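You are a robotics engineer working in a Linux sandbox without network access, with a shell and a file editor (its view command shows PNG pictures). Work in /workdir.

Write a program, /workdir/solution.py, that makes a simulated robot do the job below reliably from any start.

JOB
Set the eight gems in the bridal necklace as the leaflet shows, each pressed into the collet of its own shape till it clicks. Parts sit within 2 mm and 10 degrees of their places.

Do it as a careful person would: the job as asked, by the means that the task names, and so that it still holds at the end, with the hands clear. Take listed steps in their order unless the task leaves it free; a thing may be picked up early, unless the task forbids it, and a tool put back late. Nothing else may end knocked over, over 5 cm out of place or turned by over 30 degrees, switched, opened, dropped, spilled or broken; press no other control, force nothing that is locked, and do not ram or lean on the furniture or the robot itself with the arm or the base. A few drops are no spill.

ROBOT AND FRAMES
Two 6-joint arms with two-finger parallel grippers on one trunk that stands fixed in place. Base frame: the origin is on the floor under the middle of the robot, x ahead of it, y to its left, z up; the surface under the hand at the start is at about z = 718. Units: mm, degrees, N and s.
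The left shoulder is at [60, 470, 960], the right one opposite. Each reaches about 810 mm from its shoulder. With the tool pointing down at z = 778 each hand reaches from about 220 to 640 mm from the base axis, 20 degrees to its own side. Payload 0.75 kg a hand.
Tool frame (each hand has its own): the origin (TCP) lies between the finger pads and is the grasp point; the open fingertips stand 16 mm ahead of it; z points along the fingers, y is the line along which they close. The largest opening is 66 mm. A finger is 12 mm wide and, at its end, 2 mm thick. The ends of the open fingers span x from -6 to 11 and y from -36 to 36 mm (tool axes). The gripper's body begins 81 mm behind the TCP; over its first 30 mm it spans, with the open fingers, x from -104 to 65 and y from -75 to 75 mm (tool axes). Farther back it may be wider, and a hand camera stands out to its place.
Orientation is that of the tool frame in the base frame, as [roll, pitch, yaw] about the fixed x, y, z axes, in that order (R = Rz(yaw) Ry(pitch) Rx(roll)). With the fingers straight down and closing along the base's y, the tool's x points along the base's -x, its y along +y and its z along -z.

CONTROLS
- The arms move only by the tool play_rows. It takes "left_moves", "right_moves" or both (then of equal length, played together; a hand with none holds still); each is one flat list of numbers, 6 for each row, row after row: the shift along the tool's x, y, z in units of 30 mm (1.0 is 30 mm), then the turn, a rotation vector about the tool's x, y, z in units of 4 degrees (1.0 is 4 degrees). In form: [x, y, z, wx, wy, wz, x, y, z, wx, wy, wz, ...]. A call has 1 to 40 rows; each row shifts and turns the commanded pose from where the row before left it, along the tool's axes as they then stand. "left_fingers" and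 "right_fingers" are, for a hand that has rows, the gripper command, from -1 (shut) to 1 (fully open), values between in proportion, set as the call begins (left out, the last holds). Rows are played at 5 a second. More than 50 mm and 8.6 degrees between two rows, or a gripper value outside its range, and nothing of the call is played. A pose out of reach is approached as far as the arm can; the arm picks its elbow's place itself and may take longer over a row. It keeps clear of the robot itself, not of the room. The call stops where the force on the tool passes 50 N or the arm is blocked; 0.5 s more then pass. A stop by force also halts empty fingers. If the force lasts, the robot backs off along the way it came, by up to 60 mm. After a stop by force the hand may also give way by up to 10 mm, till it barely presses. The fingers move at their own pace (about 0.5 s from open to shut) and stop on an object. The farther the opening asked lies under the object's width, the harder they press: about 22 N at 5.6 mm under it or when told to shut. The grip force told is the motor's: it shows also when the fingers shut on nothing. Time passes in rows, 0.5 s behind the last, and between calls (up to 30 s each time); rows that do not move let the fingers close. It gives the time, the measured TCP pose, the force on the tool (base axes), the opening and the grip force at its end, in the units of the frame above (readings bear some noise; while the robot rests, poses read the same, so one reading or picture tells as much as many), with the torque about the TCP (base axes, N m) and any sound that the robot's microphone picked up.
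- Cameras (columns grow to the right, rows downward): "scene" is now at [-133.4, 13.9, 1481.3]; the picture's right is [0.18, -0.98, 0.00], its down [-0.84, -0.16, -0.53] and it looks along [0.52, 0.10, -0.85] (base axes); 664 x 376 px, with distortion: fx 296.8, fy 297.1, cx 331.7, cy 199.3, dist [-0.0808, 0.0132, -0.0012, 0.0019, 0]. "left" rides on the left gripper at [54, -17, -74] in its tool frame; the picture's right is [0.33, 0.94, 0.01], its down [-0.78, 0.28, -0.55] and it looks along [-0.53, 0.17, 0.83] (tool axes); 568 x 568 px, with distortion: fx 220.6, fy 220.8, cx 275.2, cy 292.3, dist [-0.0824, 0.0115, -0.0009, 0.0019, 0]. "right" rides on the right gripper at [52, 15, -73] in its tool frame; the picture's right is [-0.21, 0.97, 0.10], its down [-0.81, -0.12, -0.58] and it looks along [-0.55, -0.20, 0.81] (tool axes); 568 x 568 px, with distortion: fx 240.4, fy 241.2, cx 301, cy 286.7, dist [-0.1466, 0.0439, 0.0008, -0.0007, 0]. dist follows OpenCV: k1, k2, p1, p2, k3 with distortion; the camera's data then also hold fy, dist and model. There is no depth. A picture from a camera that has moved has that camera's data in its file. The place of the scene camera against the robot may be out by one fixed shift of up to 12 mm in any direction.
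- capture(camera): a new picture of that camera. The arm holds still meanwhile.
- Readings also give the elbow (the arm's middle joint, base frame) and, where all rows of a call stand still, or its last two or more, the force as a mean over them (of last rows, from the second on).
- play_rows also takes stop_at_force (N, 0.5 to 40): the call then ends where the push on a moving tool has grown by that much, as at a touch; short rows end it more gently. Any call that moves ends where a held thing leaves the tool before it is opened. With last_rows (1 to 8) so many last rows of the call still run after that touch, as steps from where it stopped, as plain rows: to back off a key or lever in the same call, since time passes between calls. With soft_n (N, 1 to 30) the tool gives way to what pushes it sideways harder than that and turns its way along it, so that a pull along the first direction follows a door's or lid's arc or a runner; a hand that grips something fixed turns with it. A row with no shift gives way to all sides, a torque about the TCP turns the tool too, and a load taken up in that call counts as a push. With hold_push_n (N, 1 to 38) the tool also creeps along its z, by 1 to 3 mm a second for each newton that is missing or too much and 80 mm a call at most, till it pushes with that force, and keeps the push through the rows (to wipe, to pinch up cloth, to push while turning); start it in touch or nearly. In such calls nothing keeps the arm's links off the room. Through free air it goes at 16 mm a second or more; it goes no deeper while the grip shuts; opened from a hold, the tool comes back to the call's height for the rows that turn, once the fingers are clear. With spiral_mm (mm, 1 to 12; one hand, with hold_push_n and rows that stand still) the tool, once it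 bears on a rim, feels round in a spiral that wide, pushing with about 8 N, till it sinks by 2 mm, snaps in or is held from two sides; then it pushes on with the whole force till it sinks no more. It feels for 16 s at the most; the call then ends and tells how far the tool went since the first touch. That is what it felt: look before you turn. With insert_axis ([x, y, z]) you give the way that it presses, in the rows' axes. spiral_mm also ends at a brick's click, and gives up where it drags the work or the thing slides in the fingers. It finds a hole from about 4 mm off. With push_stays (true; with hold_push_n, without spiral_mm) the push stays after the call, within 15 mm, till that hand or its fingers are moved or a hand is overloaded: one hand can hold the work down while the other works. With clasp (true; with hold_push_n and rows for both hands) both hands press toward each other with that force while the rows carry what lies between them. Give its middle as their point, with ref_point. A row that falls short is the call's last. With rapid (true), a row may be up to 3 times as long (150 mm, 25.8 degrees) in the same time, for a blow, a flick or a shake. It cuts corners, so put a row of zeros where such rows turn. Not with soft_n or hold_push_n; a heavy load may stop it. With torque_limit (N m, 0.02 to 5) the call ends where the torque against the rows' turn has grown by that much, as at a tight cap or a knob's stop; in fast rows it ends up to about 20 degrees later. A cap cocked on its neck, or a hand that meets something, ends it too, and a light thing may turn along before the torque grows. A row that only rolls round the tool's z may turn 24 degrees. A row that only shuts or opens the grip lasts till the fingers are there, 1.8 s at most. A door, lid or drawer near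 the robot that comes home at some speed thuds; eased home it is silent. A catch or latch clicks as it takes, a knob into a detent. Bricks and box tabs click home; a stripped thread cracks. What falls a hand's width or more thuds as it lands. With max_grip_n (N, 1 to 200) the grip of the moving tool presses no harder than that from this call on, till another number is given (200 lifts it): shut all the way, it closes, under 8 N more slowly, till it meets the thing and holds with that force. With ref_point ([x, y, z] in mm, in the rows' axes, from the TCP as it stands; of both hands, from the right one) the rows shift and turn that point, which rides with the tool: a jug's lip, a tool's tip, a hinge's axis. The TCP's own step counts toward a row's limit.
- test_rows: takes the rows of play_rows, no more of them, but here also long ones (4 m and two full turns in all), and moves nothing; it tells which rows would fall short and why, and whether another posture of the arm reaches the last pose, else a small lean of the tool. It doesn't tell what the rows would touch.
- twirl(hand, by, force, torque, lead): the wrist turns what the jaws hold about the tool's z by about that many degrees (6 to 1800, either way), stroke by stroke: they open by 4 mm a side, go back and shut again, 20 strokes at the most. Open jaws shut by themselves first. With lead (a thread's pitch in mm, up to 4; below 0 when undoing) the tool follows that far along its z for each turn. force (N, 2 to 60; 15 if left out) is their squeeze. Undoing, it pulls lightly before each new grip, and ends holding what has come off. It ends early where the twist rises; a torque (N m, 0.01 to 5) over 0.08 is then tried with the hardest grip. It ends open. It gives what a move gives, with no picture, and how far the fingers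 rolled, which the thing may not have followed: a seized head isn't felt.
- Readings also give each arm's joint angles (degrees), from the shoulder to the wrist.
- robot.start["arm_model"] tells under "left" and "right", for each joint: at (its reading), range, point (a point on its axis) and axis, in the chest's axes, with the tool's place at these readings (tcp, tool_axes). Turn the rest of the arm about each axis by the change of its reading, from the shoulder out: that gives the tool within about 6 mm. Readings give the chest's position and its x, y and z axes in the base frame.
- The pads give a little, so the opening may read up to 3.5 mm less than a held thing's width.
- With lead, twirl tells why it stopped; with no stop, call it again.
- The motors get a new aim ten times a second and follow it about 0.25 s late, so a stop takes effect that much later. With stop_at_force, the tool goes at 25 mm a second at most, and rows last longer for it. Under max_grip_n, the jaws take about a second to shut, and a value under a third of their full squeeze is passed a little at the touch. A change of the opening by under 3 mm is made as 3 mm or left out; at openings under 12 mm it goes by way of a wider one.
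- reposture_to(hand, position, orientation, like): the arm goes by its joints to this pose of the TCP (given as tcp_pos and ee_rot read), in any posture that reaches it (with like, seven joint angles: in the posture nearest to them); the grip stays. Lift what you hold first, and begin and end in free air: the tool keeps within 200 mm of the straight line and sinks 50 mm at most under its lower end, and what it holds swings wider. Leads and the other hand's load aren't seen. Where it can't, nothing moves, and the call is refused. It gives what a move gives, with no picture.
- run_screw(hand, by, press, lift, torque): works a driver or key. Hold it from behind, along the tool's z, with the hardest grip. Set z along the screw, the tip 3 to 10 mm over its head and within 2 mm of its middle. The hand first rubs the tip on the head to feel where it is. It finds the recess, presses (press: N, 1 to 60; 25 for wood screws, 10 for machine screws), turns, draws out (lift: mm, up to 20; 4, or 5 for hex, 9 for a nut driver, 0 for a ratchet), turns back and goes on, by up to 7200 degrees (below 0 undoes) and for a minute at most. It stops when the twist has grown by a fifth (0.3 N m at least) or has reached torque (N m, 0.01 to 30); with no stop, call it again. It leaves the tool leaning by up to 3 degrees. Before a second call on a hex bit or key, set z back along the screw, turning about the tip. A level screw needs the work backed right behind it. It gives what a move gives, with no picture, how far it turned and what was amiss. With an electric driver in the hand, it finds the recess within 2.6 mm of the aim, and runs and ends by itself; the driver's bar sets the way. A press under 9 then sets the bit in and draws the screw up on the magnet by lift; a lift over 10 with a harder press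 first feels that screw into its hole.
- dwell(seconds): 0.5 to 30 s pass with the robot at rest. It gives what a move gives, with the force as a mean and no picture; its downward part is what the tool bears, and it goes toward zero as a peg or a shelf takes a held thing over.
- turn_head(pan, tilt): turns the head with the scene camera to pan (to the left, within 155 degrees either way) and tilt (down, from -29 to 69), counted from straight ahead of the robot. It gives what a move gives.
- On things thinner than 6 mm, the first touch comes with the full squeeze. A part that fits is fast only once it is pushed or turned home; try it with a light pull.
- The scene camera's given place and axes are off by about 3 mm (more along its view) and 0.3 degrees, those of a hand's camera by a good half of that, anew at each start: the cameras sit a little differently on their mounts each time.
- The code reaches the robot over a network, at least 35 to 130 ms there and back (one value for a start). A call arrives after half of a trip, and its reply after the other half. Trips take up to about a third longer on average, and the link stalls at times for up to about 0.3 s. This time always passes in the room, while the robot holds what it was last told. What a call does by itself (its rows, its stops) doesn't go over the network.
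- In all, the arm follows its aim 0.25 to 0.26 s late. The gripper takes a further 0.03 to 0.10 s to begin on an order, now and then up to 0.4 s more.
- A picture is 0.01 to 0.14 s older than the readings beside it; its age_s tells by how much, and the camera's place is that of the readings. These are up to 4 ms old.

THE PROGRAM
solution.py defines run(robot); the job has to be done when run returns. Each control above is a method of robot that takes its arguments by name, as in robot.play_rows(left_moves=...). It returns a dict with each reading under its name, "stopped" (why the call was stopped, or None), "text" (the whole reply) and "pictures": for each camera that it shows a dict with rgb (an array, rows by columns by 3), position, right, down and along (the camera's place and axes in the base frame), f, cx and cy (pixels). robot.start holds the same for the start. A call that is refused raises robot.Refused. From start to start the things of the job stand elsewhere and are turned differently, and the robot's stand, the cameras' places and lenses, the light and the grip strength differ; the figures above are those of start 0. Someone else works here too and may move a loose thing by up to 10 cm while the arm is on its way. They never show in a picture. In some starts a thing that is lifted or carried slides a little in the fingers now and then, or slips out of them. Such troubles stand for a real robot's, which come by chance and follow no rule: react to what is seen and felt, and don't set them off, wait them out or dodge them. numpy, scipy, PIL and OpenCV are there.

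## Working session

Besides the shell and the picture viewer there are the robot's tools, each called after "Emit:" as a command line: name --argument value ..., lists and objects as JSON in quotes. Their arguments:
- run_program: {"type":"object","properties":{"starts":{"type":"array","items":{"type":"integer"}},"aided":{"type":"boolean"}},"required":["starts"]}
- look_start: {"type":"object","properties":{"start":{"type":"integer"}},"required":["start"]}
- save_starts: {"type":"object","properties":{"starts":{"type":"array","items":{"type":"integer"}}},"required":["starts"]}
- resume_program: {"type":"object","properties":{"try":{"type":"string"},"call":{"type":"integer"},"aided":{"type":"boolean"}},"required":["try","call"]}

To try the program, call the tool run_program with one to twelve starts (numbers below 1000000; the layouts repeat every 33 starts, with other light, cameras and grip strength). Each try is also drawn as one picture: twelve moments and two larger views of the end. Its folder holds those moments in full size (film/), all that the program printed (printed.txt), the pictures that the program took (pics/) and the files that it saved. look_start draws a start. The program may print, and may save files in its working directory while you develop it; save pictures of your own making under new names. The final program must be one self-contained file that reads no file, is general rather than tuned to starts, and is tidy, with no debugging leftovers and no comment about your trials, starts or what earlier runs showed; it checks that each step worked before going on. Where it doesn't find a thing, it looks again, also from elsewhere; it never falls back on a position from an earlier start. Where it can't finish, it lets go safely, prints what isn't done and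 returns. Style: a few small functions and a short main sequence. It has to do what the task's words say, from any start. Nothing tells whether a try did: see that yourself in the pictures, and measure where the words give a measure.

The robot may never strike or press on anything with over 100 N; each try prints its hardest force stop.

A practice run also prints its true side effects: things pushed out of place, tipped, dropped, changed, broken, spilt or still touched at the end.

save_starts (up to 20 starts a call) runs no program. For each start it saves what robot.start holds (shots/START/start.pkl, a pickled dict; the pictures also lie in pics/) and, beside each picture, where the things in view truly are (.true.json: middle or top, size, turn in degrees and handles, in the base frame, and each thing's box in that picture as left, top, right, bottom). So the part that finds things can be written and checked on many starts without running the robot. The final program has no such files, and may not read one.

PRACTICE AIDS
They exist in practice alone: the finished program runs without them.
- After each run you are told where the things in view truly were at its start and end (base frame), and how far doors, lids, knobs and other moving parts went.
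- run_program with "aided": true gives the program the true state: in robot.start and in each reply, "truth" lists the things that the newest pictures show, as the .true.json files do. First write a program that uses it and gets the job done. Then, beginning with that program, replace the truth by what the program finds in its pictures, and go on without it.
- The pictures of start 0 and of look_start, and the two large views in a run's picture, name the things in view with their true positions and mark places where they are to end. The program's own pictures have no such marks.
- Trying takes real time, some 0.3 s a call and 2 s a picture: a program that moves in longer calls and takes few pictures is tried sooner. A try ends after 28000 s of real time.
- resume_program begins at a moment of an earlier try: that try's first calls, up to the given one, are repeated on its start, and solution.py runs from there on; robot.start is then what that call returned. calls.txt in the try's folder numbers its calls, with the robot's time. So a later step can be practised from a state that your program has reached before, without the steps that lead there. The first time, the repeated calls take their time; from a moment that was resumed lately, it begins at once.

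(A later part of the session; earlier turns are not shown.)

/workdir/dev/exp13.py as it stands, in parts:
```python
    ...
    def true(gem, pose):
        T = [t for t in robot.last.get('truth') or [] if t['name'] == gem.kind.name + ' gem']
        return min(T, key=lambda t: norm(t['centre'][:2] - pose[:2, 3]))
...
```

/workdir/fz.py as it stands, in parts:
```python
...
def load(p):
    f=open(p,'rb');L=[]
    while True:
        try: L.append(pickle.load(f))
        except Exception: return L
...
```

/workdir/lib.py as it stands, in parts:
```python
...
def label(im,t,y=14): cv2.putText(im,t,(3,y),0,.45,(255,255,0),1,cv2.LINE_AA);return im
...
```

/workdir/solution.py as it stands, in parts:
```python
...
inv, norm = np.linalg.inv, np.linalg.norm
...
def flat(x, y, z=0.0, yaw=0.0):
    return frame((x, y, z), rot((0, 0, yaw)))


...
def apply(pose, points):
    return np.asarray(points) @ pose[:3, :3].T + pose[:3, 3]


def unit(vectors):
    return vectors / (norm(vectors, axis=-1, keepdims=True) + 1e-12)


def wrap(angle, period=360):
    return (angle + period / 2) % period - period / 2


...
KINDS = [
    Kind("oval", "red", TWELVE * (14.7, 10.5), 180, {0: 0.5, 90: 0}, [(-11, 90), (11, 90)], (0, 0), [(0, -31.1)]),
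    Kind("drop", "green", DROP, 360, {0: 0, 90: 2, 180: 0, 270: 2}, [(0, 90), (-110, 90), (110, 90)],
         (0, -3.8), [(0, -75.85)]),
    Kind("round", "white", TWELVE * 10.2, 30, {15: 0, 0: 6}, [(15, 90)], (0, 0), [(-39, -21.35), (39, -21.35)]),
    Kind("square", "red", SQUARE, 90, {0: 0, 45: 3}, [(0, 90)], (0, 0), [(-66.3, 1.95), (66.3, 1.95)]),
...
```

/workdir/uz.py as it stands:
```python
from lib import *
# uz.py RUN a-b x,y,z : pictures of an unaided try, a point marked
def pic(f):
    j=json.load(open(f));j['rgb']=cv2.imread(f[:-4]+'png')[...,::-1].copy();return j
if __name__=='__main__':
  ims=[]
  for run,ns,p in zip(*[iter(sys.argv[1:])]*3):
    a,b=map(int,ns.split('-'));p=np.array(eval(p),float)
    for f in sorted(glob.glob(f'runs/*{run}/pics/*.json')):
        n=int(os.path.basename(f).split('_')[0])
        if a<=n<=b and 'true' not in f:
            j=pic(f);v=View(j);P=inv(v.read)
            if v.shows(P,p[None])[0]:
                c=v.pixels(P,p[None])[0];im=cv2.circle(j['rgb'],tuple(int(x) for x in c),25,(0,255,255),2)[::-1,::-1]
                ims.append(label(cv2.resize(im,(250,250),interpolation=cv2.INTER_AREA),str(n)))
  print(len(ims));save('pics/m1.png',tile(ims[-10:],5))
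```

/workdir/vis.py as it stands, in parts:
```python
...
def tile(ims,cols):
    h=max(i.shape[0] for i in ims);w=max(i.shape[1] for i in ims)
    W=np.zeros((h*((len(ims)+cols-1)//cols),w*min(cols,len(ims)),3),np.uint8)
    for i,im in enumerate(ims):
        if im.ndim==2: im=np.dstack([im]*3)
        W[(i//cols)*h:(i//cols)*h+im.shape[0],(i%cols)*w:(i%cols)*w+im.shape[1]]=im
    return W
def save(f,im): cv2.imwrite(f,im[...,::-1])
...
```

```bash
cd /workdir && sed -n 1290,1569p solution.py
```

```text
    if not view.has_block:
        raise Trouble("the necklace is not in view")
    return view


def touch_velvet(bench, arm):
    """Rests the fingertips on the velvet; gives how much farther from the camera they are than it looks."""
    ways = [(bench.on_block(*rest, VELVET_Z, yaw) @ frame(axes=rot((0, lean, 0)) @ DOWN) @ frame(-TIP), abs(lean))
            for rest in RESTS for yaw in range(0, 360, 30) for lean in LEANS]
    pose, _ = min(ways, key=lambda way: strain(bench, arm, way[0], 0, []) + way[1] / 20)
    hover(bench, arm, raised(pose, 50), gap=0)
    look_at_necklace(bench, arm)
    arm.move(raised(pose, 10))
    arm.touch_down(tip_height(arm) - apply(pose, TIP)[2] - 4)
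    camera = look_at_necklace(bench, arm).place[2, 3]
    ratio = (camera - tip_height(arm)) / (camera - apply(pose, TIP)[2])
    if abs(ratio * bench.size - 1) > 0.14:
        raise Trouble("the fingertips did not come down on the velvet")
    return ratio


def measure_size(bench):
    """Finds the parts' exact size, and how far each camera is from its fingertips, by touch."""
    ratios = [attempt(bench, 6, touch_velvet, arm) for arm in bench.arms]
    if not any(ratios):
        raise Trouble("the size of the parts could not be measured")
    ratios = [ratio or other for ratio, other in zip(ratios, ratios[::-1])]
    factor = np.mean(ratios)
    bench.size *= factor
    for arm, ratio in zip(bench.arms, ratios):
        cameras = [(joints, inv(bench.block) @ pose @ inv(arm.mount)) for joints, pose in arm.sightings]
        arm.mount = frame(apply(arm.mount, TIP) * (factor / ratio - 1)) @ arm.mount
        arm.sightings = [(joints, bench.block @ scaled(camera, factor) @ arm.mount) for joints, camera in cameras]


def find_again(bench, view, gem, reach, height_doubt):
    """Corrects a loose gem's pose from a picture; a gilt back may be lost in glare or against the gold."""
    if gem.kind.colour == "gold" and bench.is_on_block(gem.pose):
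        return
    height_doubt = 0.3 if view.has_block else height_doubt
    agreeing, likeness, pose = see_gem_near(bench, view, gem.kind, gem.pose, reach, height_doubt)
    if agreeing + likeness / 2 > 0.6:
        gem.yaws.append(yaw_of(pose))
        yaw = circmean(gem.yaws, gem.kind.repeat) if is_round(gem.kind) else yaw_of(pose)  # its facets hardly show
        turn = wrap(yaw - yaw_of(gem.pose), gem.kind.repeat)
        gem.pose = bench.resting(flat(*pose[:3, 3], yaw_of(gem.pose) + turn))
    elif gem.kind.colour != "gold":
        raise Trouble(f"the {gem.kind.name} gem is not where it was")


def viewpoints(bench, arm, gem):
    """Easy poses over a gem from three sides, each with its cost."""
    for side in (0, 120, 240):
        poses = [(lifted(bench, arm, gem.pose @ grasp_of(bench, gem.kind, side + turn, lean)), abs(lean) / 10)
                 for turn in (-30, 0, 30) for lean in LEANS]
        yield min(((strain(bench, arm, pose, 40, []) + cost, pose) for pose, cost in poses), key=lambda way: way[0])


def examine(bench, gem):
    """Looks at a gem from three sides, to be sure which one it is and which face it lies on."""
    ways = {arm: list(viewpoints(bench, arm, gem)) for arm in bench.arms}
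    arm = min(ways, key=lambda arm: sum(min(cost, 50) for cost, _ in ways[arm]))
    views = []
    for cost, pose in ways[arm]:
        if cost < np.inf:
            hover(bench, arm, pose, 45)
            views.append(bench.look(arm))
    views = [view for view in views if view.shows(bench.in_view(view, gem.pose), gem_corners(gem.kind)).mean() > 0.6]
    if not views:
        return
    kinds = [upright(gem.kind), *fallen(upright(gem.kind))]
    agreeing, seen = max((identify(bench, views, kind, gem.pose, 24) for kind in kinds), key=lambda option: option[0])
    rivals = [identify(bench, views, kind, seen.pose, 2)[0] for kind in KINDS if kind.colour == seen.kind.colour]
    if agreeing < max([0.55 if seen.kind.tilt else 0.75, *rivals]) - 0.2:
        bench.lose(gem, "is not what lies there")
    gem.kind, gem.pose = seen.kind, seen.pose


def approach(bench, gem):
    """Brings an open hand over a gem; gives the arm and where its hold takes the gem."""
    for _ in range(3):
        cost, hold, turn, goal = plan(bench, gem, bench.is_on_necklace(gem.pose))
        if cost == np.inf:
            bench.lose(gem, "lies where no hand can take it")
        gem.pose = before = gem.pose @ flat(0, 0, 0, turn)
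        gem.grasp, gem.yaws = grasp_of(bench, gem.kind, hold.grip, hold.lean), []
        hover(bench, hold.arm, gem.pose @ gem.grasp, width_of(bench, gem.kind, gem.grasp) + 10)
        find_again(bench, bench.look(hold.arm), gem, 24, 2)
        if rows_for(before, gem.pose, 10, 10) < 1:
            break
    return hold.arm, goal


def open_and_rise(arm):
    arm.grip(arm.reading("finger_gap") + 8)
    arm.move(raised(arm.pose(), 6), raised(arm.pose(), 18), step=8)


def feel_table(bench, arm, gem):
    """Touches the table with the open fingers beside the gem, to learn the hand's height."""
    arm.settle(raised(gem.pose @ gem.grasp, 10), 2, tries=2)
    arm.touch_down(tip_height(arm) - gem.pose[2, 3])
    error = gem.pose[2, 3] - tip_height(arm)
    if abs(error) > 7:
        raise Trouble("the fingers did not come down beside the gem")
    arm.base = raised(arm.base, error - 0.4)
    find_again(bench, arm.look(), gem, 6, 0.3)


def close_in(bench, arm, gem):
    arm.move(raised(gem.pose @ gem.grasp, 16), step=15)
    find_again(bench, bench.look(arm), gem, 10, 2)


def slide(bench, gem, arm, touch, shift):
    """Feels a gem's top with the shut fingertips, then goes down behind it and pushes it over the table."""
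    gem.grasp = touch
    hover(bench, arm, gem.pose @ touch, 40)
    find_again(bench, bench.look(arm), gem, 24, 2)
    close_in(bench, arm, gem)
    arm.grip(0)
    arm.settle(raised(gem.pose @ touch, 5), (1, 1, 2), tries=3)
    arm.touch_down(5)
    top = arm.pose()
    start, end = push_way(bench, gem, shift) @ top
    arm.move(raised(top, 4), raised(start, 9), start, end, step=5)
    arm.move(raised(end, 8), raised(end, 24), step=8)
    gem.pose = flat(*0.75 * shift[:2, 3]) @ gem.pose


def pick(bench, arm, gem):
    """Takes the gem that the hand hovers over, and sees how it sits between the fingers."""
    close_in(bench, arm, gem)
    if not bench.is_on_block(gem.pose):
        feel_table(bench, arm, gem)
    arm.settle(gem.pose @ gem.grasp, (1.3, 1.3, 0.8))
    arm.grip(0)
    gem.presses_left = 2
    if abs(arm.reading("finger_gap") + 1.3 - width_of(bench, gem.kind, gem.grasp)) > 3:
        open_and_rise(arm)
        bench.lose(gem, "was not between the fingers")
    view = bench.look(arm) if bench.is_on_block(gem.pose) else arm.look()
    guess = bench.in_view(view, gem.pose)
    seen, _ = fit_outline(view, tinted(view, gem.kind, guess), [gem_corners(gem.kind)], guess,
                          (3, 3, 0.1, 0.3, 0.3, 2 if is_round(gem.kind) else 12), (6, 4, 3, 2, 2), 0.25)
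    gem.grasp = inv(bench.in_room(view, seen)) @ arm.pose()


def lower(bench, arm, gem, place, top):
    """Lowers the held gem onto a place of the block, past things as high as top; gives where it comes to rest."""
    for height, within in ((top + 9, 2), (top + 4.5, (0.7, 0.7, 1.5))):
        bench.look(arm)
        arm.settle(bench.on_block(*place[:2], height, place[3]) @ gem.grasp, within)
    arm.sink(height - place[2] + 1.5)
    bench.look(arm)
    if not arm.holds():
        raise Trouble(f"the {gem.kind.name} gem has slipped out")
    return bench.block_place((arm.pose() @ inv(gem.grasp))[:3, 3])


def put_down(bench, arm, gem, place):
    hover(bench, arm, bench.on_block(*place) @ gem.grasp)
    lower(bench, arm, gem, place, VELVET_Z)


def put_in(bench, arm, gem, place):
    """Lowers the held gem into its collet, and again if it is seen to have come down beside it."""
    hover(bench, arm, bench.on_block(*place) @ gem.grasp)
    *spot, height = lower(bench, arm, gem, place, RIM_Z)
    if height > (LOOSE_Z + RIM_Z) / 2 and norm(np.subtract(spot, place[:2])) > 0.8 and not arm.clicked:
        lower(bench, arm, gem, place, RIM_Z)


def carry(bench, arm, gem, goal):
    """Leaves the held gem at its goal, or on the velvet if that fails."""
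    if goal.purpose == "tip":
        gem.kind, gem.grasp = tipped(gem.kind), tipping(gem.kind) @ gem.grasp
    try:
        (put_in if goal.purpose == "set" else put_down)(bench, arm, gem, goal.place)
    except Trouble:
        if arm.holds():
            places = [(*rest, VELVET_Z, yaw) for rest in RESTS for yaw in range(0, 360, 15)]
            costs = [strain(bench, arm, bench.on_block(*place) @ gem.grasp, 35, bench.others(gem)) for place in places]
            put_down(bench, arm, gem, places[np.argmin(costs)])
        raise
    finally:
        held = arm.pose() @ inv(gem.grasp)
        gem.pose = bench.resting(held)
        if arm.holds() and held[2, 3] > gem.pose[2, 3] + 5:
            arm.touch_down(held[2, 3] - gem.pose[2, 3])
        open_and_rise(arm)


def seat_under(bench, gem):
    """The open collet of its own shape that a gem lies in, if any."""
    for seat in bench.open_seats(gem.kind) * (not gem.kind.tilt):
        offset = inv(bench.on_block(*seat, LOOSE_Z)) @ gem.pose
        if norm(offset[:3, 3]) < 4 and abs(wrap(yaw_of(offset), gem.kind.repeat)) <= 15:
            return seat
    return None


def press_home(bench, arm, gem, seat):
    """Presses on the gem's table with the shut fingertips till it clicks."""
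    gem.presses_left -= 1
    arm.grip(0)
    bench.look(arm)
    tips = apply(arm.pose(), FINGER[:4])
    lowest = np.average(tips, 0, np.exp(2 * (tips[:, 2].min() - tips[:, 2])))
    top = bench.on_block(*np.add(seat, gem.kind.waist), LOOSE_Z + TOP_Z)[:3, 3]
    arm.settle(raised(frame(top - lowest) @ arm.pose(), 3), (1, 1, 2))
    arm.touch_down(tip_height(arm) - top[2])
    if -5 < tip_height(arm) - top[2] < 2.2:
        arm.press(43)
    else:
        gem.presses_left = 0  # it does not lie in the collet
    if not arm.clicked:
        raise Trouble(f"the {gem.kind.name} gem did not click")


def next_gem(bench, kind):
    """A loose gem of this kind, one on the block before the others."""
    if not any(gem.kind.name == kind.name for gem in bench.loose):
        survey(bench)
    gems = [gem for gem in bench.loose if gem.kind.name == kind.name]
    if not gems:
        raise Missing(f"no {kind.name} gem is to be seen")
    return max(gems, key=lambda gem: bench.is_on_block(gem.pose))


def advance(bench, kind):
    """Takes a gem of this kind a step on: into its collet, or to the velvet for another hold."""
    gem = next_gem(bench, kind)
    if gem.in_doubt or gem.kind.tilt:
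        examine(bench, gem)
    gem.in_doubt = True  # till this step has worked
    way = plan_slide(bench, gem)
    if way:
        return slide(bench, gem, *way)
    arm, goal = approach(bench, gem)
    if (gem.presses_left < 1 and not arm.clicked) or not seat_under(bench, gem):
        pick(bench, arm, gem)
        carry(bench, arm, gem, goal)
        gem.in_doubt = goal.purpose != "rest"
    seat = seat_under(bench, gem)
    if seat:
        if not arm.clicked:
            press_home(bench, arm, gem, seat)
        bench.loose.remove(gem)
        bench.filled.append(seat)
        bench.sounds.clear()
    return seat


def attempt(bench, tries, step, subject):
    """Repeats a step till it gives a result; poses where it fails are shunned from then on."""
    for _ in range(tries):
        try:
            result = step(bench, subject)
            if result:
                return result
        except Trouble as trouble:
            for arm in bench.busy:
                arm.mishaps.append(arm.pose())
    return None


def run(robot):
    bench = Bench(robot)
    try:
        find_block(bench)
        measure_size(bench)
        for kind in KINDS:
            for _ in kind.seats:
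                if not attempt(bench, 20, advance, kind):
                    raise Trouble(f"a {kind.name} gem could not be set")
        print("All eight gems are set.")
    except (Trouble, Missing, robot.Refused) as trouble:
        print(f"Stopped: {trouble}. Not set:", ", ".join(kind.name for kind in KINDS for _ in bench.open_seats(kind)))
    attempt(bench, 1, Bench.make_way, None)
```

```bash
cd /workdir && cat endcheck.py && cat fin.py | head -60; ls runs/044_start779761 | head; grep -n -i "stop" runs/044_start779761/calls.txt | head
```

```text
from uz import *
ims=[]
for run,p in zip(sys.argv[1::2],sys.argv[2::2]):
    d=glob.glob(f'runs/*{run}')[0];p=np.array(eval(p),float);k=[]
    for f in sorted([f for f in glob.glob(d+'/pics/*.json') if 'true' not in f],key=lambda f:-int(os.path.basename(f).split('_')[0]))[:30]:
        j=pic(f);v=View(j);P=inv(v.read);c=v.pixels(P,p[None])[0]
        if v.shows(P,p[None])[0] and len(k)<4:
            im=crop(j['rgb'],np.clip(c,60,508),60,1.6,False)[::-1,::-1].copy()
            if np.ptp(im[60:130,60:130].astype(int),axis=2).mean()>35: k.append(label(im,run+' '+os.path.basename(f)[:3]))
    ims+=k
save('pics/m1.png',tile(ims,4))
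from lib import *
# fin.py 0NN : the last picture of each try that shows most of the necklace, and the peak force read
ims=[]
for d in sorted(glob.glob(f'runs/{sys.argv[1]}_*')):
    L=readdir(os.path.basename(d))
    F=[(round(max(norm(r['left_force']),norm(r['right_force']))),i) for i,(n,k,r) in enumerate(L) if n=='play_rows']
    H=[h.strip()[:60] for n,k,r in L for h in re.findall('heard:(.*)',r['text'])]
    print(d[9:],sorted(F)[-3:],len(H),set(re.sub(r'[\d.]+','',h) for h in H))
calls.txt
film
film.png
pics
printed.txt
solution.py
```

View /workdir/runs/044_start779761/film.png

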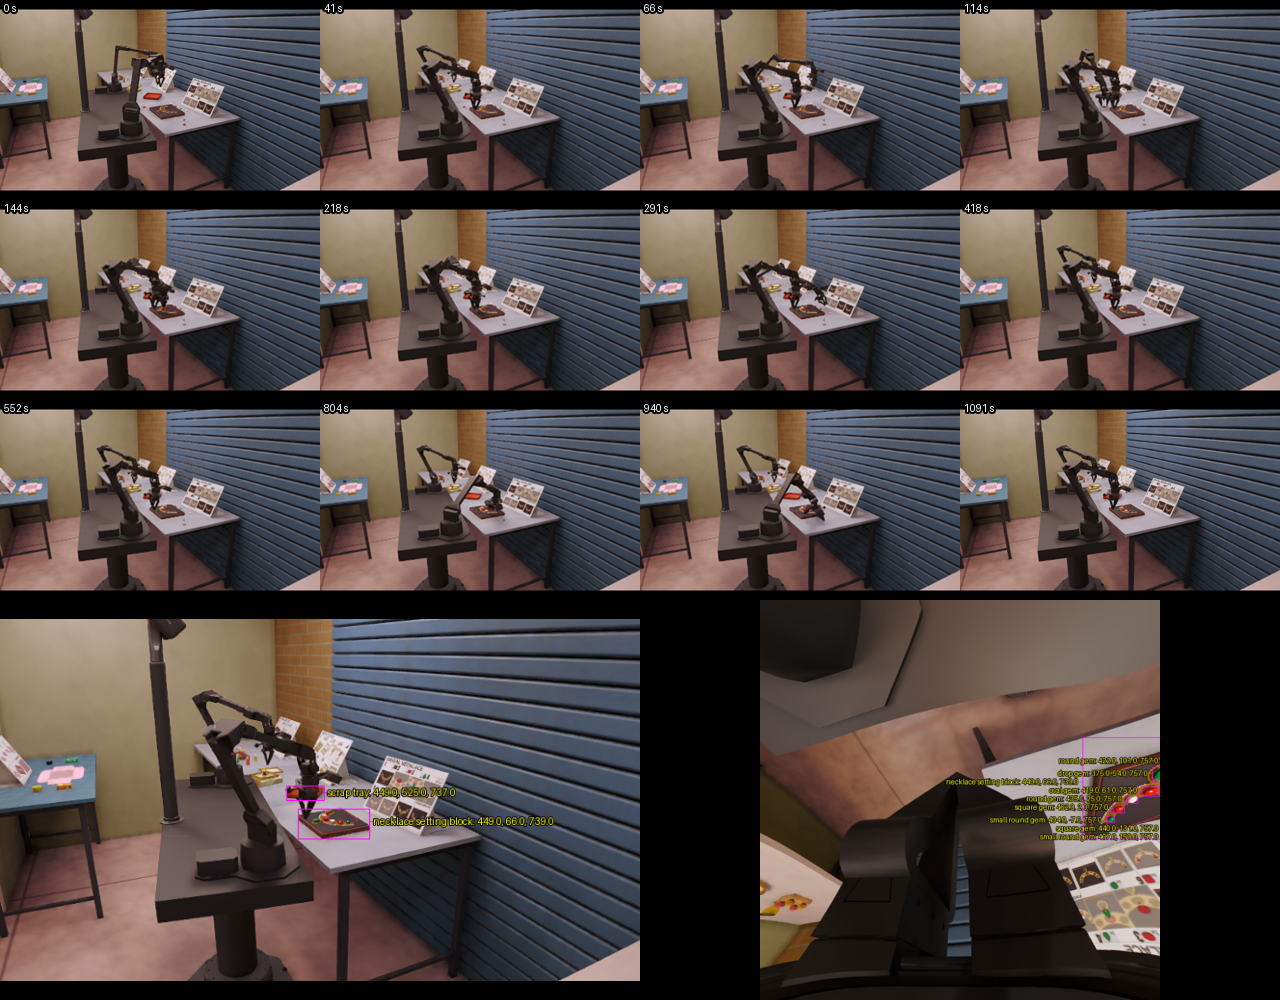

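```bash
cd /workdir && export OMP_NUM_THREADS=1; head -c 1200 runs/044_start779761/calls.txt; echo; cat uz.py | head -60; ls runs/044_start779761/pics | wc -l; cat runs/044_start779761/printed.txt | tail -5 | cut -c1-300
```

```text
1 3.4 s play_rows
2 5.5 s play_rows
3 5.6 s capture
4 7.2 s play_rows
5 7.2 s capture
6 11.4 s play_rows
7 15.0 s play_rows
8 15.0 s capture
9 16.6 s play_rows
10 16.7 s capture
11 23.9 s play_rows
12 30.0 s play_rows
13 30.1 s capture
14 31.1 s play_rows
15 32.2 s play_rows
16 33.0 s play_rows
17 33.8 s play_rows
18 34.5 s play_rows
19 34.6 s capture
20 40.8 s play_rows
21 48.6 s play_rows
22 48.7 s capture
23 49.7 s play_rows
24 50.9 s play_rows
25 51.6 s play_rows
26 52.4 s play_rows
27 53.1 s play_rows
28 53.9 s play_rows
29 53.9 s capture
30 61.4 s play_rows
31 64.9 s play_rows
32 65.0 s capture
33 66.4 s play_rows
34 66.4 s capture
35 68.6 s play_rows
36 68.6 s capture
37 70.3 s play_rows
38 70.3 s capture
39 72.6 s play_rows
40 77.2 s play_rows
41 77.2 s capture
42 78.7 s play_rows
43 78.7 s capture
44 80.7 s play_rows
45 80.8 s capture
46 82.4 s play_rows
47 82.4 s capture
48 93.3 s play_rows
49 96.9 s play_rows
50 97.0 s capture
51 98.2 s play_rows
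52 98.2 s capture
53 100.5 s play_rows
54 102.1 s play_rows
55 102.8 s play_rows
56 102.9 s capture
57 105.1 s play_rows
58 107.3 s play_rows
59 109.4 s play_rows
60 111.6 s play_rows
61 113.8 s play_rows
62 115.9 s play_rows
63
from lib import *
# uz.py RUN a-b x,y,z : pictures of an unaided try, a point marked
def pic(f):
    j=json.load(open(f));j['rgb']=cv2.imread(f[:-4]+'png')[...,::-1].copy();return j
if __name__=='__main__':
  ims=[]
  for run,ns,p in zip(*[iter(sys.argv[1:])]*3):
    a,b=map(int,ns.split('-'));p=np.array(eval(p),float)
    for f in sorted(glob.glob(f'runs/*{run}/pics/*.json')):
        n=int(os.path.basename(f).split('_')[0])
        if a<=n<=b and 'true' not in f:
            j=pic(f);v=View(j);P=inv(v.read)
            if v.shows(P,p[None])[0]:
                c=v.pixels(P,p[None])[0];im=cv2.circle(j['rgb'],tuple(int(x) for x in c),25,(0,255,255),2)[::-1,::-1]
                ims.append(label(cv2.resize(im,(250,250),interpolation=cv2.INTER_AREA),str(n)))
  print(len(ims));save('pics/m1.png',tile(ims[-10:],5))
334
All eight gems are set.
```

```bash
cd /workdir && export OMP_NUM_THREADS=1; python - <<'E'
import numpy as np
from solution import *
ends={
734974:[(404,-63,-99),(359,-54,-101),(421,-25,-72),(406,-104,141),(425,-136,-10),(450,-2,80),(452,-156,-131),(483,6,-5)],
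858476:[(424,-42,96),(377,-45,-85),(438,-82,-56),(432,0,-115),(464,-109,-176),(454,30,-176),(497,-122,90),(484,47,95)],
901697:[(366,-63,-86),(323,-66,-87),(377,-99,-116),(373,-26,-116),(393,1,-87),(401,-124,-178),(421,16,-175),(430,-136,36)],
936848:[(370,-143,-98),(325,-135,-101),(386,-106,82),(373,-183,-158),(392,-214,79),(413,-82,81),(446,-73,-11)],
951676:[(361,-85,75),(315,-74,-103),(381,-48,-104),(362,-128,-104),(412,-26,166),(379,-162,167),(406,-184,-72),(447,-19,-12)],
779761:[(419,61,96),(375,54,-81),(422,101,130),(435,25,129),(462,2,100),(440,131,-171),(467,150,69),(494,-7,-172)],
45351:[(383,-62,108),(342,-76,-73),(380,-23,-103),(404,-95,-131),(434,-113,19),(393,10,107),(466,-117,-16),(417,32,20)],
190207:[(337,12,-93),(290,17,-96),(352,52,24),(343,-30,117),(364,-61,-96),(379,78,-96),(394,-80,-126),(412,90,-154)],
627652:[(395,19,92),(352,20,-90),(404,-18,-30),(404,57,91),(426,-44,-1),(426,83,-178),(455,96,-121),(454,-57,119)],
240738:[(420,-94,113),(382,-110,-68),(443,-124,142),(414,-57,-156),(472,-139,24),(424,-26,-67),(445,-3,-97)]}
ks=[0,1,2,2,3,3,4,4]
for s,g in ends.items():
    g=np.array(g,float)
    def res(x):
        P=flat(x[0],x[1],0,x[2]);r=[]
        for k,p in zip(ks,g):
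            c=[apply(P,np.r_[np.array(se)*x[3],0])[:2]-p[:2] for se in KINDS[k].seats]
            r.append(min(c,key=norm))
        return np.ravel(r)
    d=g[0,:2]-g[1,:2];yaw=np.degrees(np.arctan2(d[1],d[0]))-90
    x=least_squares(res,[*(g[0,:2]+unit(d)*31),yaw,1]).x
    e=norm(res(x).reshape(-1,2),axis=1)
    ye=[round(wrap(p[2]-x[2],KINDS[k].repeat)) for k,p in zip(ks,g)]
    print(s,x.round(2),'max off',e.max().round(1),'yaw',ye)
    if len(g)<8: print('   seats',[apply(flat(x[0],x[1],0,x[2]),np.r_[np.array(se)*x[3],0])[:2].round() for se in KINDS[4].seats])
E
```

```text
734974 [ 435.37  -68.72 -100.77    1.03] max off 0.5 yaw [2, 0, -1, 2, 1, 1, 0, 6]
858476 [457.05 -39.59 -85.86   1.05] max off 0.5 yaw [2, 1, 0, 1, 0, 0, -4, 1]
901697 [395.21 -61.55 -86.6    0.95] max off 0.6 yaw [1, 0, 1, 1, 0, -1, 2, 3]
936848 [ 400.74 -147.84  -99.39    1.01] max off 0.6 yaw [1, -2, 1, 1, -2, 0, -2]
   seats [array([446., -73.]), array([ 419., -233.])]
951676 [ 393.44  -93.35 -103.81    1.06] max off 0.7 yaw [-1, 1, 0, 0, 0, 1, 2, 2]
779761 [449.28  66.33 -80.36   0.99] max off 0.4 yaw [-4, -1, 0, -1, 0, -1, -1, -2]
45351 [411.89 -52.34 -71.6    0.98] max off 0.5 yaw [0, -1, -1, 1, 1, -1, -4, 2]
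190207 [369.68   8.6  -96.1    1.06] max off 0.4 yaw [3, 0, 0, 3, 0, 0, 0, 2]
627652 [424.3   19.47 -90.18   0.95] max off 0.7 yaw [2, 0, 0, 1, -1, 2, -1, -1]
240738 [446.6  -82.96 -67.13   0.93] max off 0.6 yaw [0, -1, -1, 1, 1, 0, 0]
   seats [array([445.,  -3.]), array([ 503., -140.])]
```

```bash
cd /workdir && export OMP_NUM_THREADS=1; python endcheck.py 936848 419,-233,755 240738 503,-140,742; cat runs/044_start779761/pics/$(ls runs/044_start779761/pics | grep json | sed -n 30p) | head -c 900; echo; python - <<'E'
import glob,json,os
import numpy as np
t={}
for l in open('/workdir/runs/044_start779761/calls.txt'):
    p=l.split(); t[int(p[0])]=(float(p[1]),p[3])
caps=[n for n in t if t[n][1]=='capture']
fs=sorted(glob.glob('/workdir/runs/044_start779761/pics/*.json'))
print(len(caps),len(fs),[os.path.basename(f) for f in fs[:8]])
prev=0
out=[]
for f in fs:
    n=int(os.path.basename(f).split('_')[0]); j=json.load(open(f))
    out.append(f"{n}{os.path.basename(f).split('_')[1][0]}:{np.round(j['position']).astype(int).tolist()}".replace(' ',''))
print(' '.join(out))
print(caps)
E
```

```text
{"position": [468.8, 203.0, 822.6], "right": [0.0448, -0.9989, 0.0069], "down": [-0.8758, -0.0359, 0.4815], "along": [-0.4807, -0.0276, -0.8765], "f": 267.4, "cx": 273.4, "cy": 281.6, "fy": 267.7, "dist": [-0.0819, 0.0036, -0.0006, 0.0008, 0], "model": "radial", "age_s": 0.088}
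164 167 ['000_left.json', '000_right.json', '000_scene.json', '004_left.json', '006_left.json', '010_right.json', '013_right.json', '018_left.json']
0l:[364,296,1068] 0r:[290,-88,1102] 0s:[-131,-1684,1426] 4l:[351,119,1053] 6l:[422,77,1042] 10r:[347,-113,1059] 13r:[422,-78,1047] 18l:[388,139,887] 24l:[393,137,836] 29r:[449,-38,891] 37r:[452,-40,841] 41l:[448,216,980] 43l:[513,226,986] 46l:[347,211,995] 48l:[248,216,991] 52r:[428,-99,991] 55r:[483,-128,988] 57r:[351,-83,1000] 59r:[250,-86,1004] 63l:[268,186,860] 65l:[267,185,825] 70l:[269,186,802] 80l:[268,185,808] 83l:[359,41,854] 85l:[362,38,846] 90l:[360,38,835] 94l:[358,39,853] 109l:[465,204,881] 111l:[466,206,837] 115l:[469,203,823] 125l:[468,205,826] 127l:[396,55,874] 134l:[397,51,864] 147l:[413,35,866] 149l:[338,80,866] 151l:[337,10,865] 154l:[422,55,863] 156l:[604,267,868] 158l:[602,268,831] 162l:[603,266,810] 166l:[603,266,815] 168l:[397,134,868] 170l:[396,132,851] 177l:[396,132,842] 182l:[548,94,810] 184l:[600,46,882] 186l:[554,94,824] 189l:[451,216,990] 191l:[512,226,983] 193l:[350,215,994] 195l:[249,218,990] 198r:[432,-106,988] 200r:[482,-126,986] 202r:[352,-85,1005] 205r:[252,-86,1000] 209l:[445,213,988] 211l:[515,225,985] 213l:[350,216,994] 215l:[248,217,993] 218r:[438,-108,989] 220r:[482,-129,986] 223r:[347,-86,1001] 225r:[252,-85,1002] 228l:[402,283,983] 230l:[496,282,990] 232l:[311,289,994] 234l:[204,287,996] 238r:[404,-157,999] 240r:[485,-167,996] 242r:[305,-156,1004] 244r:[205,-152,1004] 248l:[453,216,980] 250l:[512,224,983] 252l:[352,220,996] 254l:[248,214,994] 257r:[431,-107,992] 259r:[484,-127,988] 261r:[350,-88,1001] 263r:[248,-85,1001] 267l:[406,289,984] 269l:[496,284,990] 271l:[307,285,994] 273l:[208,287,993] 276r:[411,-157,996] 278r:[481,-168,999] 280r:[305,-153,1001] 282r:[205,-157,1001] 286l:[449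,212,980] 288l:[515,227,985] 290l:[350,214,994] 292l:[247,219,995] 295r:[432,-106,989] 297r:[484,-131,988] 299r:[349,-86,1001] 301r:[251,-86,1003] 305l:[407,289,986] 307l:[492,284,989] 309l:[311,286,998] 311l:[206,288,995] 314r:[410,-159,998] 316r:[484,-165,998] 318r:[303,-158,1001] 320r:[206,-156,1004] 324l:[508,292,987] 326l:[590,301,991] 328l:[413,296,999] 330l:[310,298,1000] 333r:[497,-194,996] 335r:[545,-208,996] 337r:[399,-175,1002] 339r:[306,-176,1003] 342r:[547,-78,803] 344r:[563,-89,779] 353r:[638,-82,878] 355r:[578,-115,816] 358r:[565,-121,815] 360r:[569,-122,786] 367r:[625,-110,881] 369r:[564,-150,824] 372r:[635,-123,886] 374r:[630,-121,842] 378r:[632,-121,827] 384r:[631,-121,830] 386r:[443,-2,884] 390r:[445,4,871] 397r:[445,5,859] 401r:[444,4,876] 409r:[486,-230,885] 411r:[489,-231,849] 415r:[491,-230,828] 424r:[488,-230,832] 427r:[477,-4,878] 430r:[475,-2,871] 438r:[474,1,864] 439r:[474,1,864] 441r:[475,-1,869] 450r:[475,-1,861] 455l:[511,135,843] 457l:[517,132,816] 460l:[520,134,795] 469l:[516,136,800] 471l:[503,143,855] 473l:[503,141,841] 481l:[501,141,831] 482l:[501,141,831] 485l:[502,142,841] 494l:[503,140,830] 498l:[502,140,842] 510r:[528,-152,882] 512r:[525,-150,851] 517r:[525,-148,828] 522r:[527,-150,832] 525r:[508,-13,880] 528r:[506,-10,872] 534r:[506,-9,861] 538r:[506,-9,881] 553l:[593,105,872] 555l:[598,104,845] 559l:[598,101,827] 564l:[599,102,830] 567l:[468,136,878] 570l:[469,138,863] 579l:[467,137,855] 580l:[467,137,855] 582l:[466,142,862] 588l:[466,140,853] 592l:[465,140,869]
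[3, 5, 8, 10, 13, 19, 22, 29, 32, 34, 36, 38, 41, 43, 45, 47, 50, 52, 56, 64, 66, 68, 72, 76, 88, 90, 94, 102, 104, 110, 121, 123, 125, 127, 129, 131, 135, 138, 140, 142, 148, 152, 154, 156, 158, 160, 162, 164, 167, 169, 171, 173, 176, 178, 180, 182, 185, 187, 189, 191, 194, 196, 198, 200, 203, 205, 207, 209, 212, 214, 216, 218, 221, 223, 225, 227, 230, 232, 234, 236, 239, 241, 243, 245, 248, 250, 252, 254, 257, 259, 261, 263, 266, 268, 270, 272, 275, 277, 279, 281, 284, 286, 288, 290, 293, 295, 297, 299, 301, 303, 312, 314, 316, 318, 325, 327, 329, 331, 335, 341, 343, 347, 353, 357, 365, 367, 371, 379, 382, 385, 393, 394, 396, 404, 409, 411, 414, 422, 424, 426, 434, 435, 438, 446, 450, 462, 464, 469, 473, 476, 479, 485, 489, 503, 505, 509, 514, 517, 520, 528, 529, 531, 537, 541]
```

View /workdir/pics/m1.png

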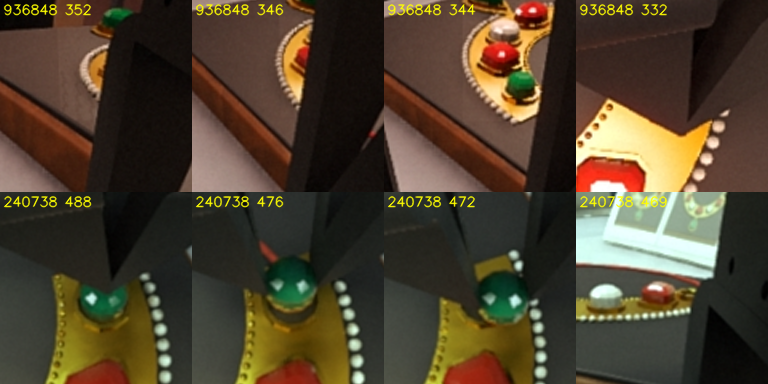

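```bash
cd /workdir && export OMP_NUM_THREADS=1; sed -n 100,126p runs/044_start779761/calls.txt | tr '\n' ';'; python - <<'E'
from uz import *
d='runs/044_start779761/pics/'
ims=[]
for n in ['127_left','134_left','147_left','154_left','182_left','184_left','186_left','200_right','335_right','342_right','358_right','372_right']:
    j=pic(d+n+'.json')
    ims.append(label(cv2.resize(j['rgb'][::-1,::-1].copy(),(330,330),interpolation=cv2.INTER_AREA),n))
save('pics/m2.png',tile(ims,4))
E
```

```text
100 184.1 s play_rows;101 185.5 s play_rows;102 185.5 s capture;103 188.1 s play_rows;104 188.1 s capture;105 190.3 s play_rows;106 192.5 s play_rows;107 194.7 s play_rows;108 196.8 s play_rows;109 199.0 s play_rows;110 199.1 s capture;111 201.3 s play_rows;112 203.4 s play_rows;113 205.6 s play_rows;114 207.8 s play_rows;115 209.9 s play_rows;116 212.1 s play_rows;117 213.2 s play_rows;118 214.5 s play_rows;119 215.7 s play_rows;120 218.1 s play_rows;121 218.1 s capture;122 224.3 s play_rows;123 224.4 s capture;124 228.6 s play_rows;125 228.7 s capture;126 243.0 s play_rows;
```

View /workdir/pics/m2.png

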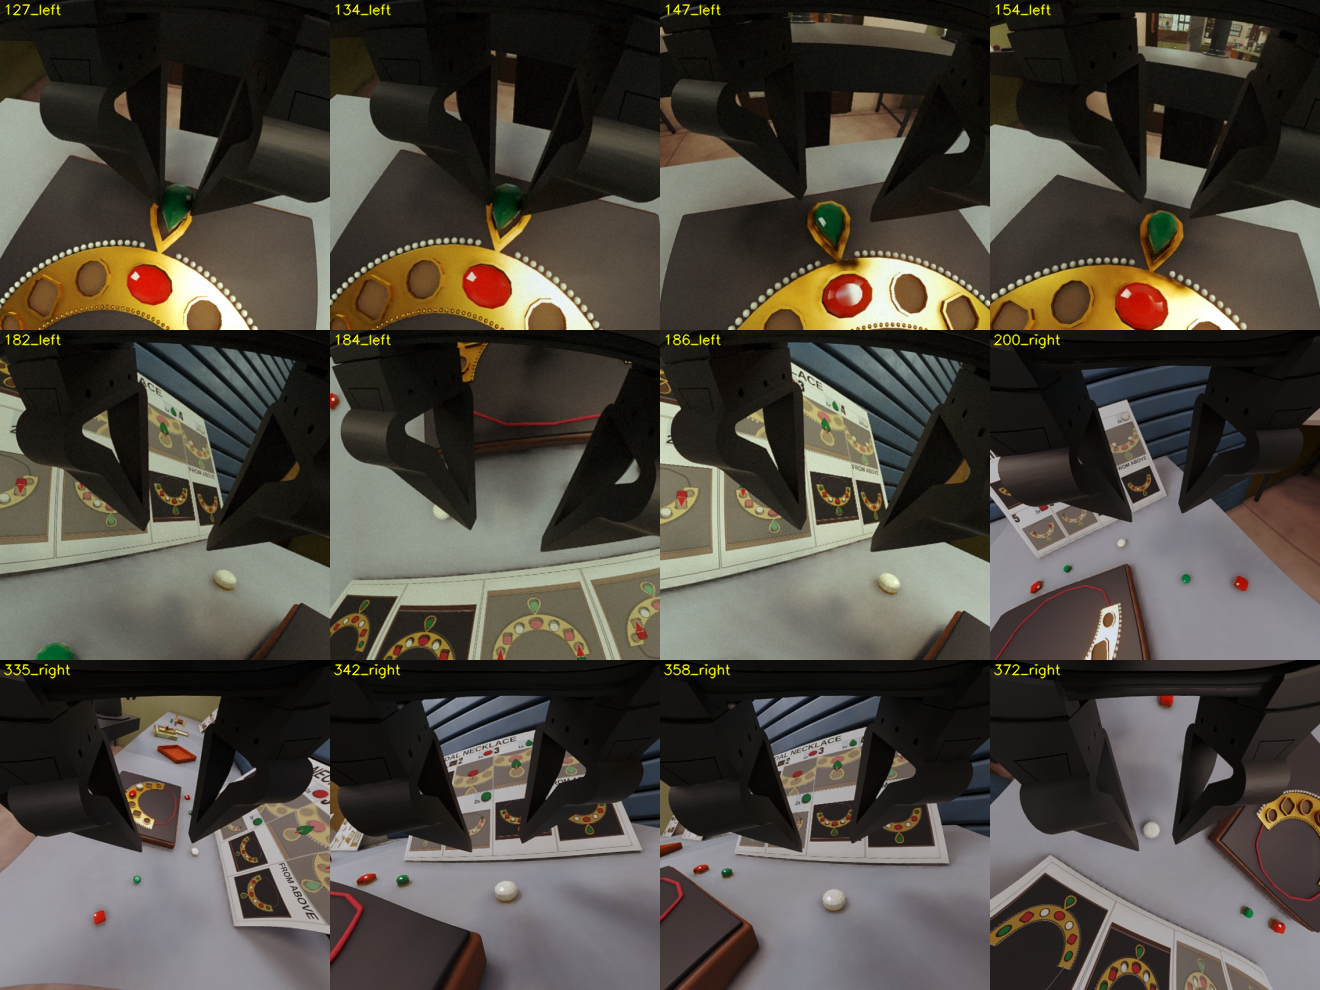

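```bash
cd /workdir && cat > solution.py <<'E'
def run(robot):
    s=robot.start
    print(s.get("stopped"), s["left_force"], s["left_tcp_pos"], s["left_finger_gap"], s["left_joint angles"])
    print([l for l in s["text"].splitlines() if not l.startswith(("left_","right_","chest","head"))])
E
```

```text
(no output)
```

Emit:
resume_program --try "044_start779761" --call 117

```text
start 779761: the program ran to its end; ended at 213 s after 0 calls; force stops 1, the hardest at 50 N; side effects: necklace stone is still touched; picture: runs/045_start779761/film.png
truly, at the start (base frame, mm): oval gem middle [294.0, 245.0, 729.0], turned 151.0 degrees; drop gem middle [443.0, 213.0, 729.0], turned -98.0 degrees; round gem middle [562.0, 256.0, 729.0], turned 32.0 degrees; square gem middle [498.0, -225.0, 729.0], turned -47.0 degrees; small round gem middle [530.0, -141.0, 729.0], turned 88.0 degrees; scrap tray middle [449.0, 525.0, 737.0], turned -121.0 degrees; necklace setting block middle [451.0, 64.0, 739.0], turned -81.0 degrees
truly, at the end (base frame, mm): oval gem middle [421.0, 59.0, 757.0], turned 96.0 degrees; drop gem middle [377.0, 52.0, 757.0], turned -82.0 degrees; round gem middle [562.0, 256.0, 729.0], turned 32.0 degrees; square gem middle [498.0, -225.0, 729.0], turned -47.0 degrees; square gem middle [575.0, 179.0, 729.0], turned 31.0 degrees; small round gem middle [530.0, -141.0, 729.0], turned 88.0 degrees; necklace setting block middle [451.0, 64.0, 739.0], turned -81.0 degrees; leaflet middle [783.0, 51.0, 847.0], turned -75.0 degrees
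stopped in row 3 (left hand): the force on the tool passed its limit at 50 N (the readings are from after the stop); the commanded pose is now the measured one [1.8, -4.5, 3.0] [365.0, 40.9, 780.5] 0.0 [58.8, 43.9, 0.0, 78.2, -14.0, 52.8, -109.5]
['time: 213.2', "left joints allow a turn about the tool's z of: [60.0, -280.0]", 'heard: snap', 'stops so far: 1, the hardest at 50 N', 'stopped in row 3 (left hand): the force on the tool passed its limit at 50 N (the readings are from after the stop); the commanded pose is now the measured one']
```

Emit:
resume_program --try "044_start779761" --call 116

```text
start 779761: the program ran to its end; ended at 212 s after 0 calls; force stops 0; side effects: necklace stone is still touched; picture: runs/046_start779761/film.png
truly, at the start (base frame, mm): oval gem middle [294.0, 245.0, 729.0], turned 151.0 degrees; drop gem middle [443.0, 213.0, 729.0], turned -98.0 degrees; round gem middle [562.0, 256.0, 729.0], turned 32.0 degrees; square gem middle [498.0, -225.0, 729.0], turned -47.0 degrees; small round gem middle [530.0, -141.0, 729.0], turned 88.0 degrees; scrap tray middle [449.0, 525.0, 737.0], turned -121.0 degrees; necklace setting block middle [451.0, 64.0, 739.0], turned -81.0 degrees
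truly, at the end (base frame, mm): oval gem middle [421.0, 59.0, 757.0], turned 96.0 degrees; drop gem middle [376.0, 52.0, 761.0], turned -81.0 degrees; round gem middle [562.0, 256.0, 729.0], turned 32.0 degrees; square gem middle [498.0, -225.0, 729.0], turned -47.0 degrees; square gem middle [575.0, 179.0, 729.0], turned 31.0 degrees; small round gem middle [530.0, -141.0, 729.0], turned 88.0 degrees; necklace setting block middle [451.0, 64.0, 739.0], turned -81.0 degrees; leaflet middle [783.0, 51.0, 847.0], turned -75.0 degrees
None [-1.0, 1.7, 3.5] [364.9, 42.2, 779.6] 19.8 [58.7, 44.0, 0.0, 78.3, -14.0, 53.0, -109.7]
['time: 212.1', "left joints allow a turn about the tool's z of: [60.0, -280.0]"]
```

Emit:
resume_program --try "044_start779761" --call 111

```text
start 779761: the program ran to its end; ended at 201 s after 0 calls; force stops 0; side effects: necklace stone is still touched; picture: runs/047_start779761/film.png
truly, at the start (base frame, mm): oval gem middle [294.0, 245.0, 729.0], turned 151.0 degrees; drop gem middle [443.0, 213.0, 729.0], turned -98.0 degrees; round gem middle [562.0, 256.0, 729.0], turned 32.0 degrees; square gem middle [498.0, -225.0, 729.0], turned -47.0 degrees; small round gem middle [530.0, -141.0, 729.0], turned 88.0 degrees; scrap tray middle [449.0, 525.0, 737.0], turned -121.0 degrees; necklace setting block middle [451.0, 64.0, 739.0], turned -81.0 degrees
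truly, at the end (base frame, mm): oval gem middle [421.0, 59.0, 757.0], turned 96.0 degrees; drop gem middle [375.0, 52.0, 761.0], turned -80.0 degrees; round gem middle [562.0, 256.0, 729.0], turned 32.0 degrees; square gem middle [498.0, -225.0, 729.0], turned -47.0 degrees; square gem middle [575.0, 179.0, 729.0], turned 31.0 degrees; small round gem middle [530.0, -141.0, 729.0], turned 88.0 degrees; necklace setting block middle [451.0, 64.0, 739.0], turned -81.0 degrees; leaflet middle [783.0, 51.0, 847.0], turned -75.0 degrees
None [1.3, -2.0, 3.3] [364.1, 41.9, 780.2] 19.8 [58.8, 43.6, 0.0, 78.9, -14.1, 52.3, -109.3]
['time: 201.3', "left joints allow a turn about the tool's z of: [60.0, -280.0]"]
```

Emit:
resume_program --try "044_start779761" --call 109

```text
start 779761: the program ran to its end; ended at 199 s after 0 calls; force stops 0; side effects: necklace stone is still touched; picture: runs/048_start779761/film.png
truly, at the start (base frame, mm): oval gem middle [294.0, 245.0, 729.0], turned 151.0 degrees; drop gem middle [443.0, 213.0, 729.0], turned -98.0 degrees; round gem middle [562.0, 256.0, 729.0], turned 32.0 degrees; square gem middle [498.0, -225.0, 729.0], turned -47.0 degrees; small round gem middle [530.0, -141.0, 729.0], turned 88.0 degrees; scrap tray middle [449.0, 525.0, 737.0], turned -121.0 degrees; necklace setting block middle [451.0, 64.0, 739.0], turned -81.0 degrees
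truly, at the end (base frame, mm): oval gem middle [421.0, 59.0, 757.0], turned 96.0 degrees; drop gem middle [376.0, 50.0, 766.0], turned -81.0 degrees; round gem middle [562.0, 256.0, 729.0], turned 32.0 degrees; square gem middle [498.0, -225.0, 729.0], turned -47.0 degrees; square gem middle [575.0, 179.0, 729.0], turned 31.0 degrees; small round gem middle [530.0, -141.0, 729.0], turned 88.0 degrees; necklace setting block middle [451.0, 64.0, 739.0], turned -81.0 degrees; leaflet middle [783.0, 51.0, 847.0], turned -75.0 degrees
None [-0.8, 1.2, 3.5] [364.6, 40.3, 785.2] 19.8 [58.9, 43.5, 0.0, 78.1, -14.2, 53.4, -109.5]
['time: 199.0', "left joints allow a turn about the tool's z of: [60.0, -280.0]"]
```

Emit:
resume_program --try "044_start779761" --call 103

```text
start 779761: the program ran to its end; ended at 188 s after 0 calls; force stops 0; side effects: necklace stone is still touched; picture: runs/049_start779761/film.png
truly, at the start (base frame, mm): oval gem middle [294.0, 245.0, 729.0], turned 151.0 degrees; drop gem middle [443.0, 213.0, 729.0], turned -98.0 degrees; round gem middle [562.0, 256.0, 729.0], turned 32.0 degrees; square gem middle [498.0, -225.0, 729.0], turned -47.0 degrees; small round gem middle [530.0, -141.0, 729.0], turned 88.0 degrees; scrap tray middle [449.0, 525.0, 737.0], turned -121.0 degrees; necklace setting block middle [451.0, 64.0, 739.0], turned -81.0 degrees
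truly, at the end (base frame, mm): oval gem middle [421.0, 59.0, 757.0], turned 96.0 degrees; drop gem middle [373.0, 55.0, 777.0], turned -81.0 degrees; round gem middle [562.0, 256.0, 729.0], turned 32.0 degrees; square gem middle [498.0, -225.0, 729.0], turned -47.0 degrees; square gem middle [575.0, 179.0, 729.0], turned 31.0 degrees; small round gem middle [530.0, -141.0, 729.0], turned 88.0 degrees; necklace setting block middle [451.0, 64.0, 739.0], turned -81.0 degrees; leaflet middle [783.0, 51.0, 847.0], turned -75.0 degrees
None [-7.0, 11.5, 2.0] [362.4, 45.1, 795.4] 19.8 [58.8, 42.0, 0.0, 78.6, -13.7, 55.2, -110.3]
['time: 188.1', "left joints allow a turn about the tool's z of: [60.0, -280.0]"]
```

```bash
cd /workdir && cp old/solution_039.py solution.py && ls src && cat build.py && cat ed.py && cat leaf.py | head -30 && cat t77.py | head -40 && grep -l plan_slide t*.py
```

```text
a_base.py
b_model.py
c_view.py
d_block.py
e_gem.py
f_arm.py
g_bench.py
h_plan.py
i_work.py
import glob,sys
src=''.join(open(f).read() for f in sorted(glob.glob('/workdir/src/*.py')))
if len(sys.argv)>1:
    src+=''.join('\n'+open(f'/workdir/dev/{f}.py').read() for f in ['log']+sys.argv[1:])
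else:
    src=''.join(l for l in src.splitlines(True) if '#DEV' not in l).rstrip()+'\n'
open('/workdir/solution.py','w').write(src)
def edit(name,*pairs):
    import glob
    f=glob.glob(f'/workdir/src/{name}*')[0];s=open(f).read()
    for a,b in zip(pairs[::2],pairs[1::2]):
        if isinstance(a,tuple):
            i=s.index(a[0]);j=s.index(a[1],i+1) if a[1] else len(s);s=s[:i]+b+s[j:]
        else:
            assert s.count(a)==1,(s.count(a),a);s=s.replace(a,b)
    open(f,'w').write(s)
from lib import *
ims=[];done=set()
for d in sorted(glob.glob('runs/*'))[::-1]:
    s=int(d.split('start')[1])
    if s%33 in done or not os.path.exists(d+'/log.pkl'): continue
    f=open(d+'/log.pkl','rb');L=[pickle.load(f) for _ in range(45)]
    T=[t for n,k,r in L for t in r.get('truth') or [] if t['name']=='leaflet' and abs(t['centre'][1])<330]
    if not T: continue
    t=T[0];w,dp,h=t['size'];P=flat(*t['centre'],t['yaw']);u,v=np.meshgrid(np.linspace(-.52,.52,250),np.linspace(.5,-.3,125))
    pts=apply(P,np.stack([u*w,(v-.5)*dp/2,v*h],-1));best=None
    for i,(n,k,r) in enumerate(L):
        if n=='capture':
            V=view_at(L,i);ok=V.shows(inv(V.read),pts).mean();px=V.pixels(inv(V.read),pts);sc=ok**8*cv2.contourArea(np.float32(px[[0,0,-1,-1],[0,-1,-1,0]]))
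            if best is None or sc>best[0]: best=sc,sample(np.array(r['pictures'][k['camera']]['rgb']),px)
    done.add(s%33);ims.append(label(np.uint8(best[1]).copy(),str(s)))
print(sorted(done));save('pics/m1.png',tile(ims,5))
from lib import *
for d in sorted(sum([glob.glob(f'runs/{r}_*') for r in sys.argv[1:]],[])):
    L=readdir(os.path.basename(d));last=None;o=[];first=None
    for i,(n,k,r) in enumerate(L):
        b=[t for t in r.get('truth') or [] if 'block' in t['name']]
        if not b: continue
        c=np.array(b[0]['centre']);first=c if first is None else first
        if last and norm(c-last[1])>5:
            h='left' if 'left_moves' in k else 'right' if 'right_moves' in k else None
            e=(apply(tcp(r,h),TIP)-c+(0,0,10)).round().astype(int).tolist() if h else ''
            o.append(f"{i}{'' if i-last[0]==1 else '*'}:{(c-last[1])[:2].astype(int).tolist()}@{e}".replace(' ',''))
        last=i,c
    if norm(c-first)>17: print(d[5:8]+d[14:],round(norm(c-first)),*o)
t49.py
t50.py
t64.py
t72.py
```

```bash
cd /workdir && export OMP_NUM_THREADS=1; python -c "print(779761%33)"; ls shots | tr '\n' ' '; python - <<'E'
import glob,json
for s in glob.glob('/workdir/shots/*'):
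    n=int(s.split('/')[-1])
    if n%33==779761%33:
        seen=set()
        for f in glob.glob(s+'/pics/*.true.json'):
            j=json.load(open(f))
            for t in (j if isinstance(j,list) else j.get('things',j)):
                seen.add((t['name'],tuple(t.get('middle',t.get('top')))))
        print(n,sorted(x for x in seen if any(k in x[0] for k in ('gem','block','leaflet'))))
E
```

```text
4
0 1 10 11 12 13 14 15 16 17 18 19 2 20 21 22 23 24 25 26 27 28 29 3 30 31 32 33 34 35 4 5 6 66 67 68 7 8 9 Traceback (most recent call last):
  File "<stdin>", line 9, in <module>
TypeError: 'NoneType' object is not iterable
```

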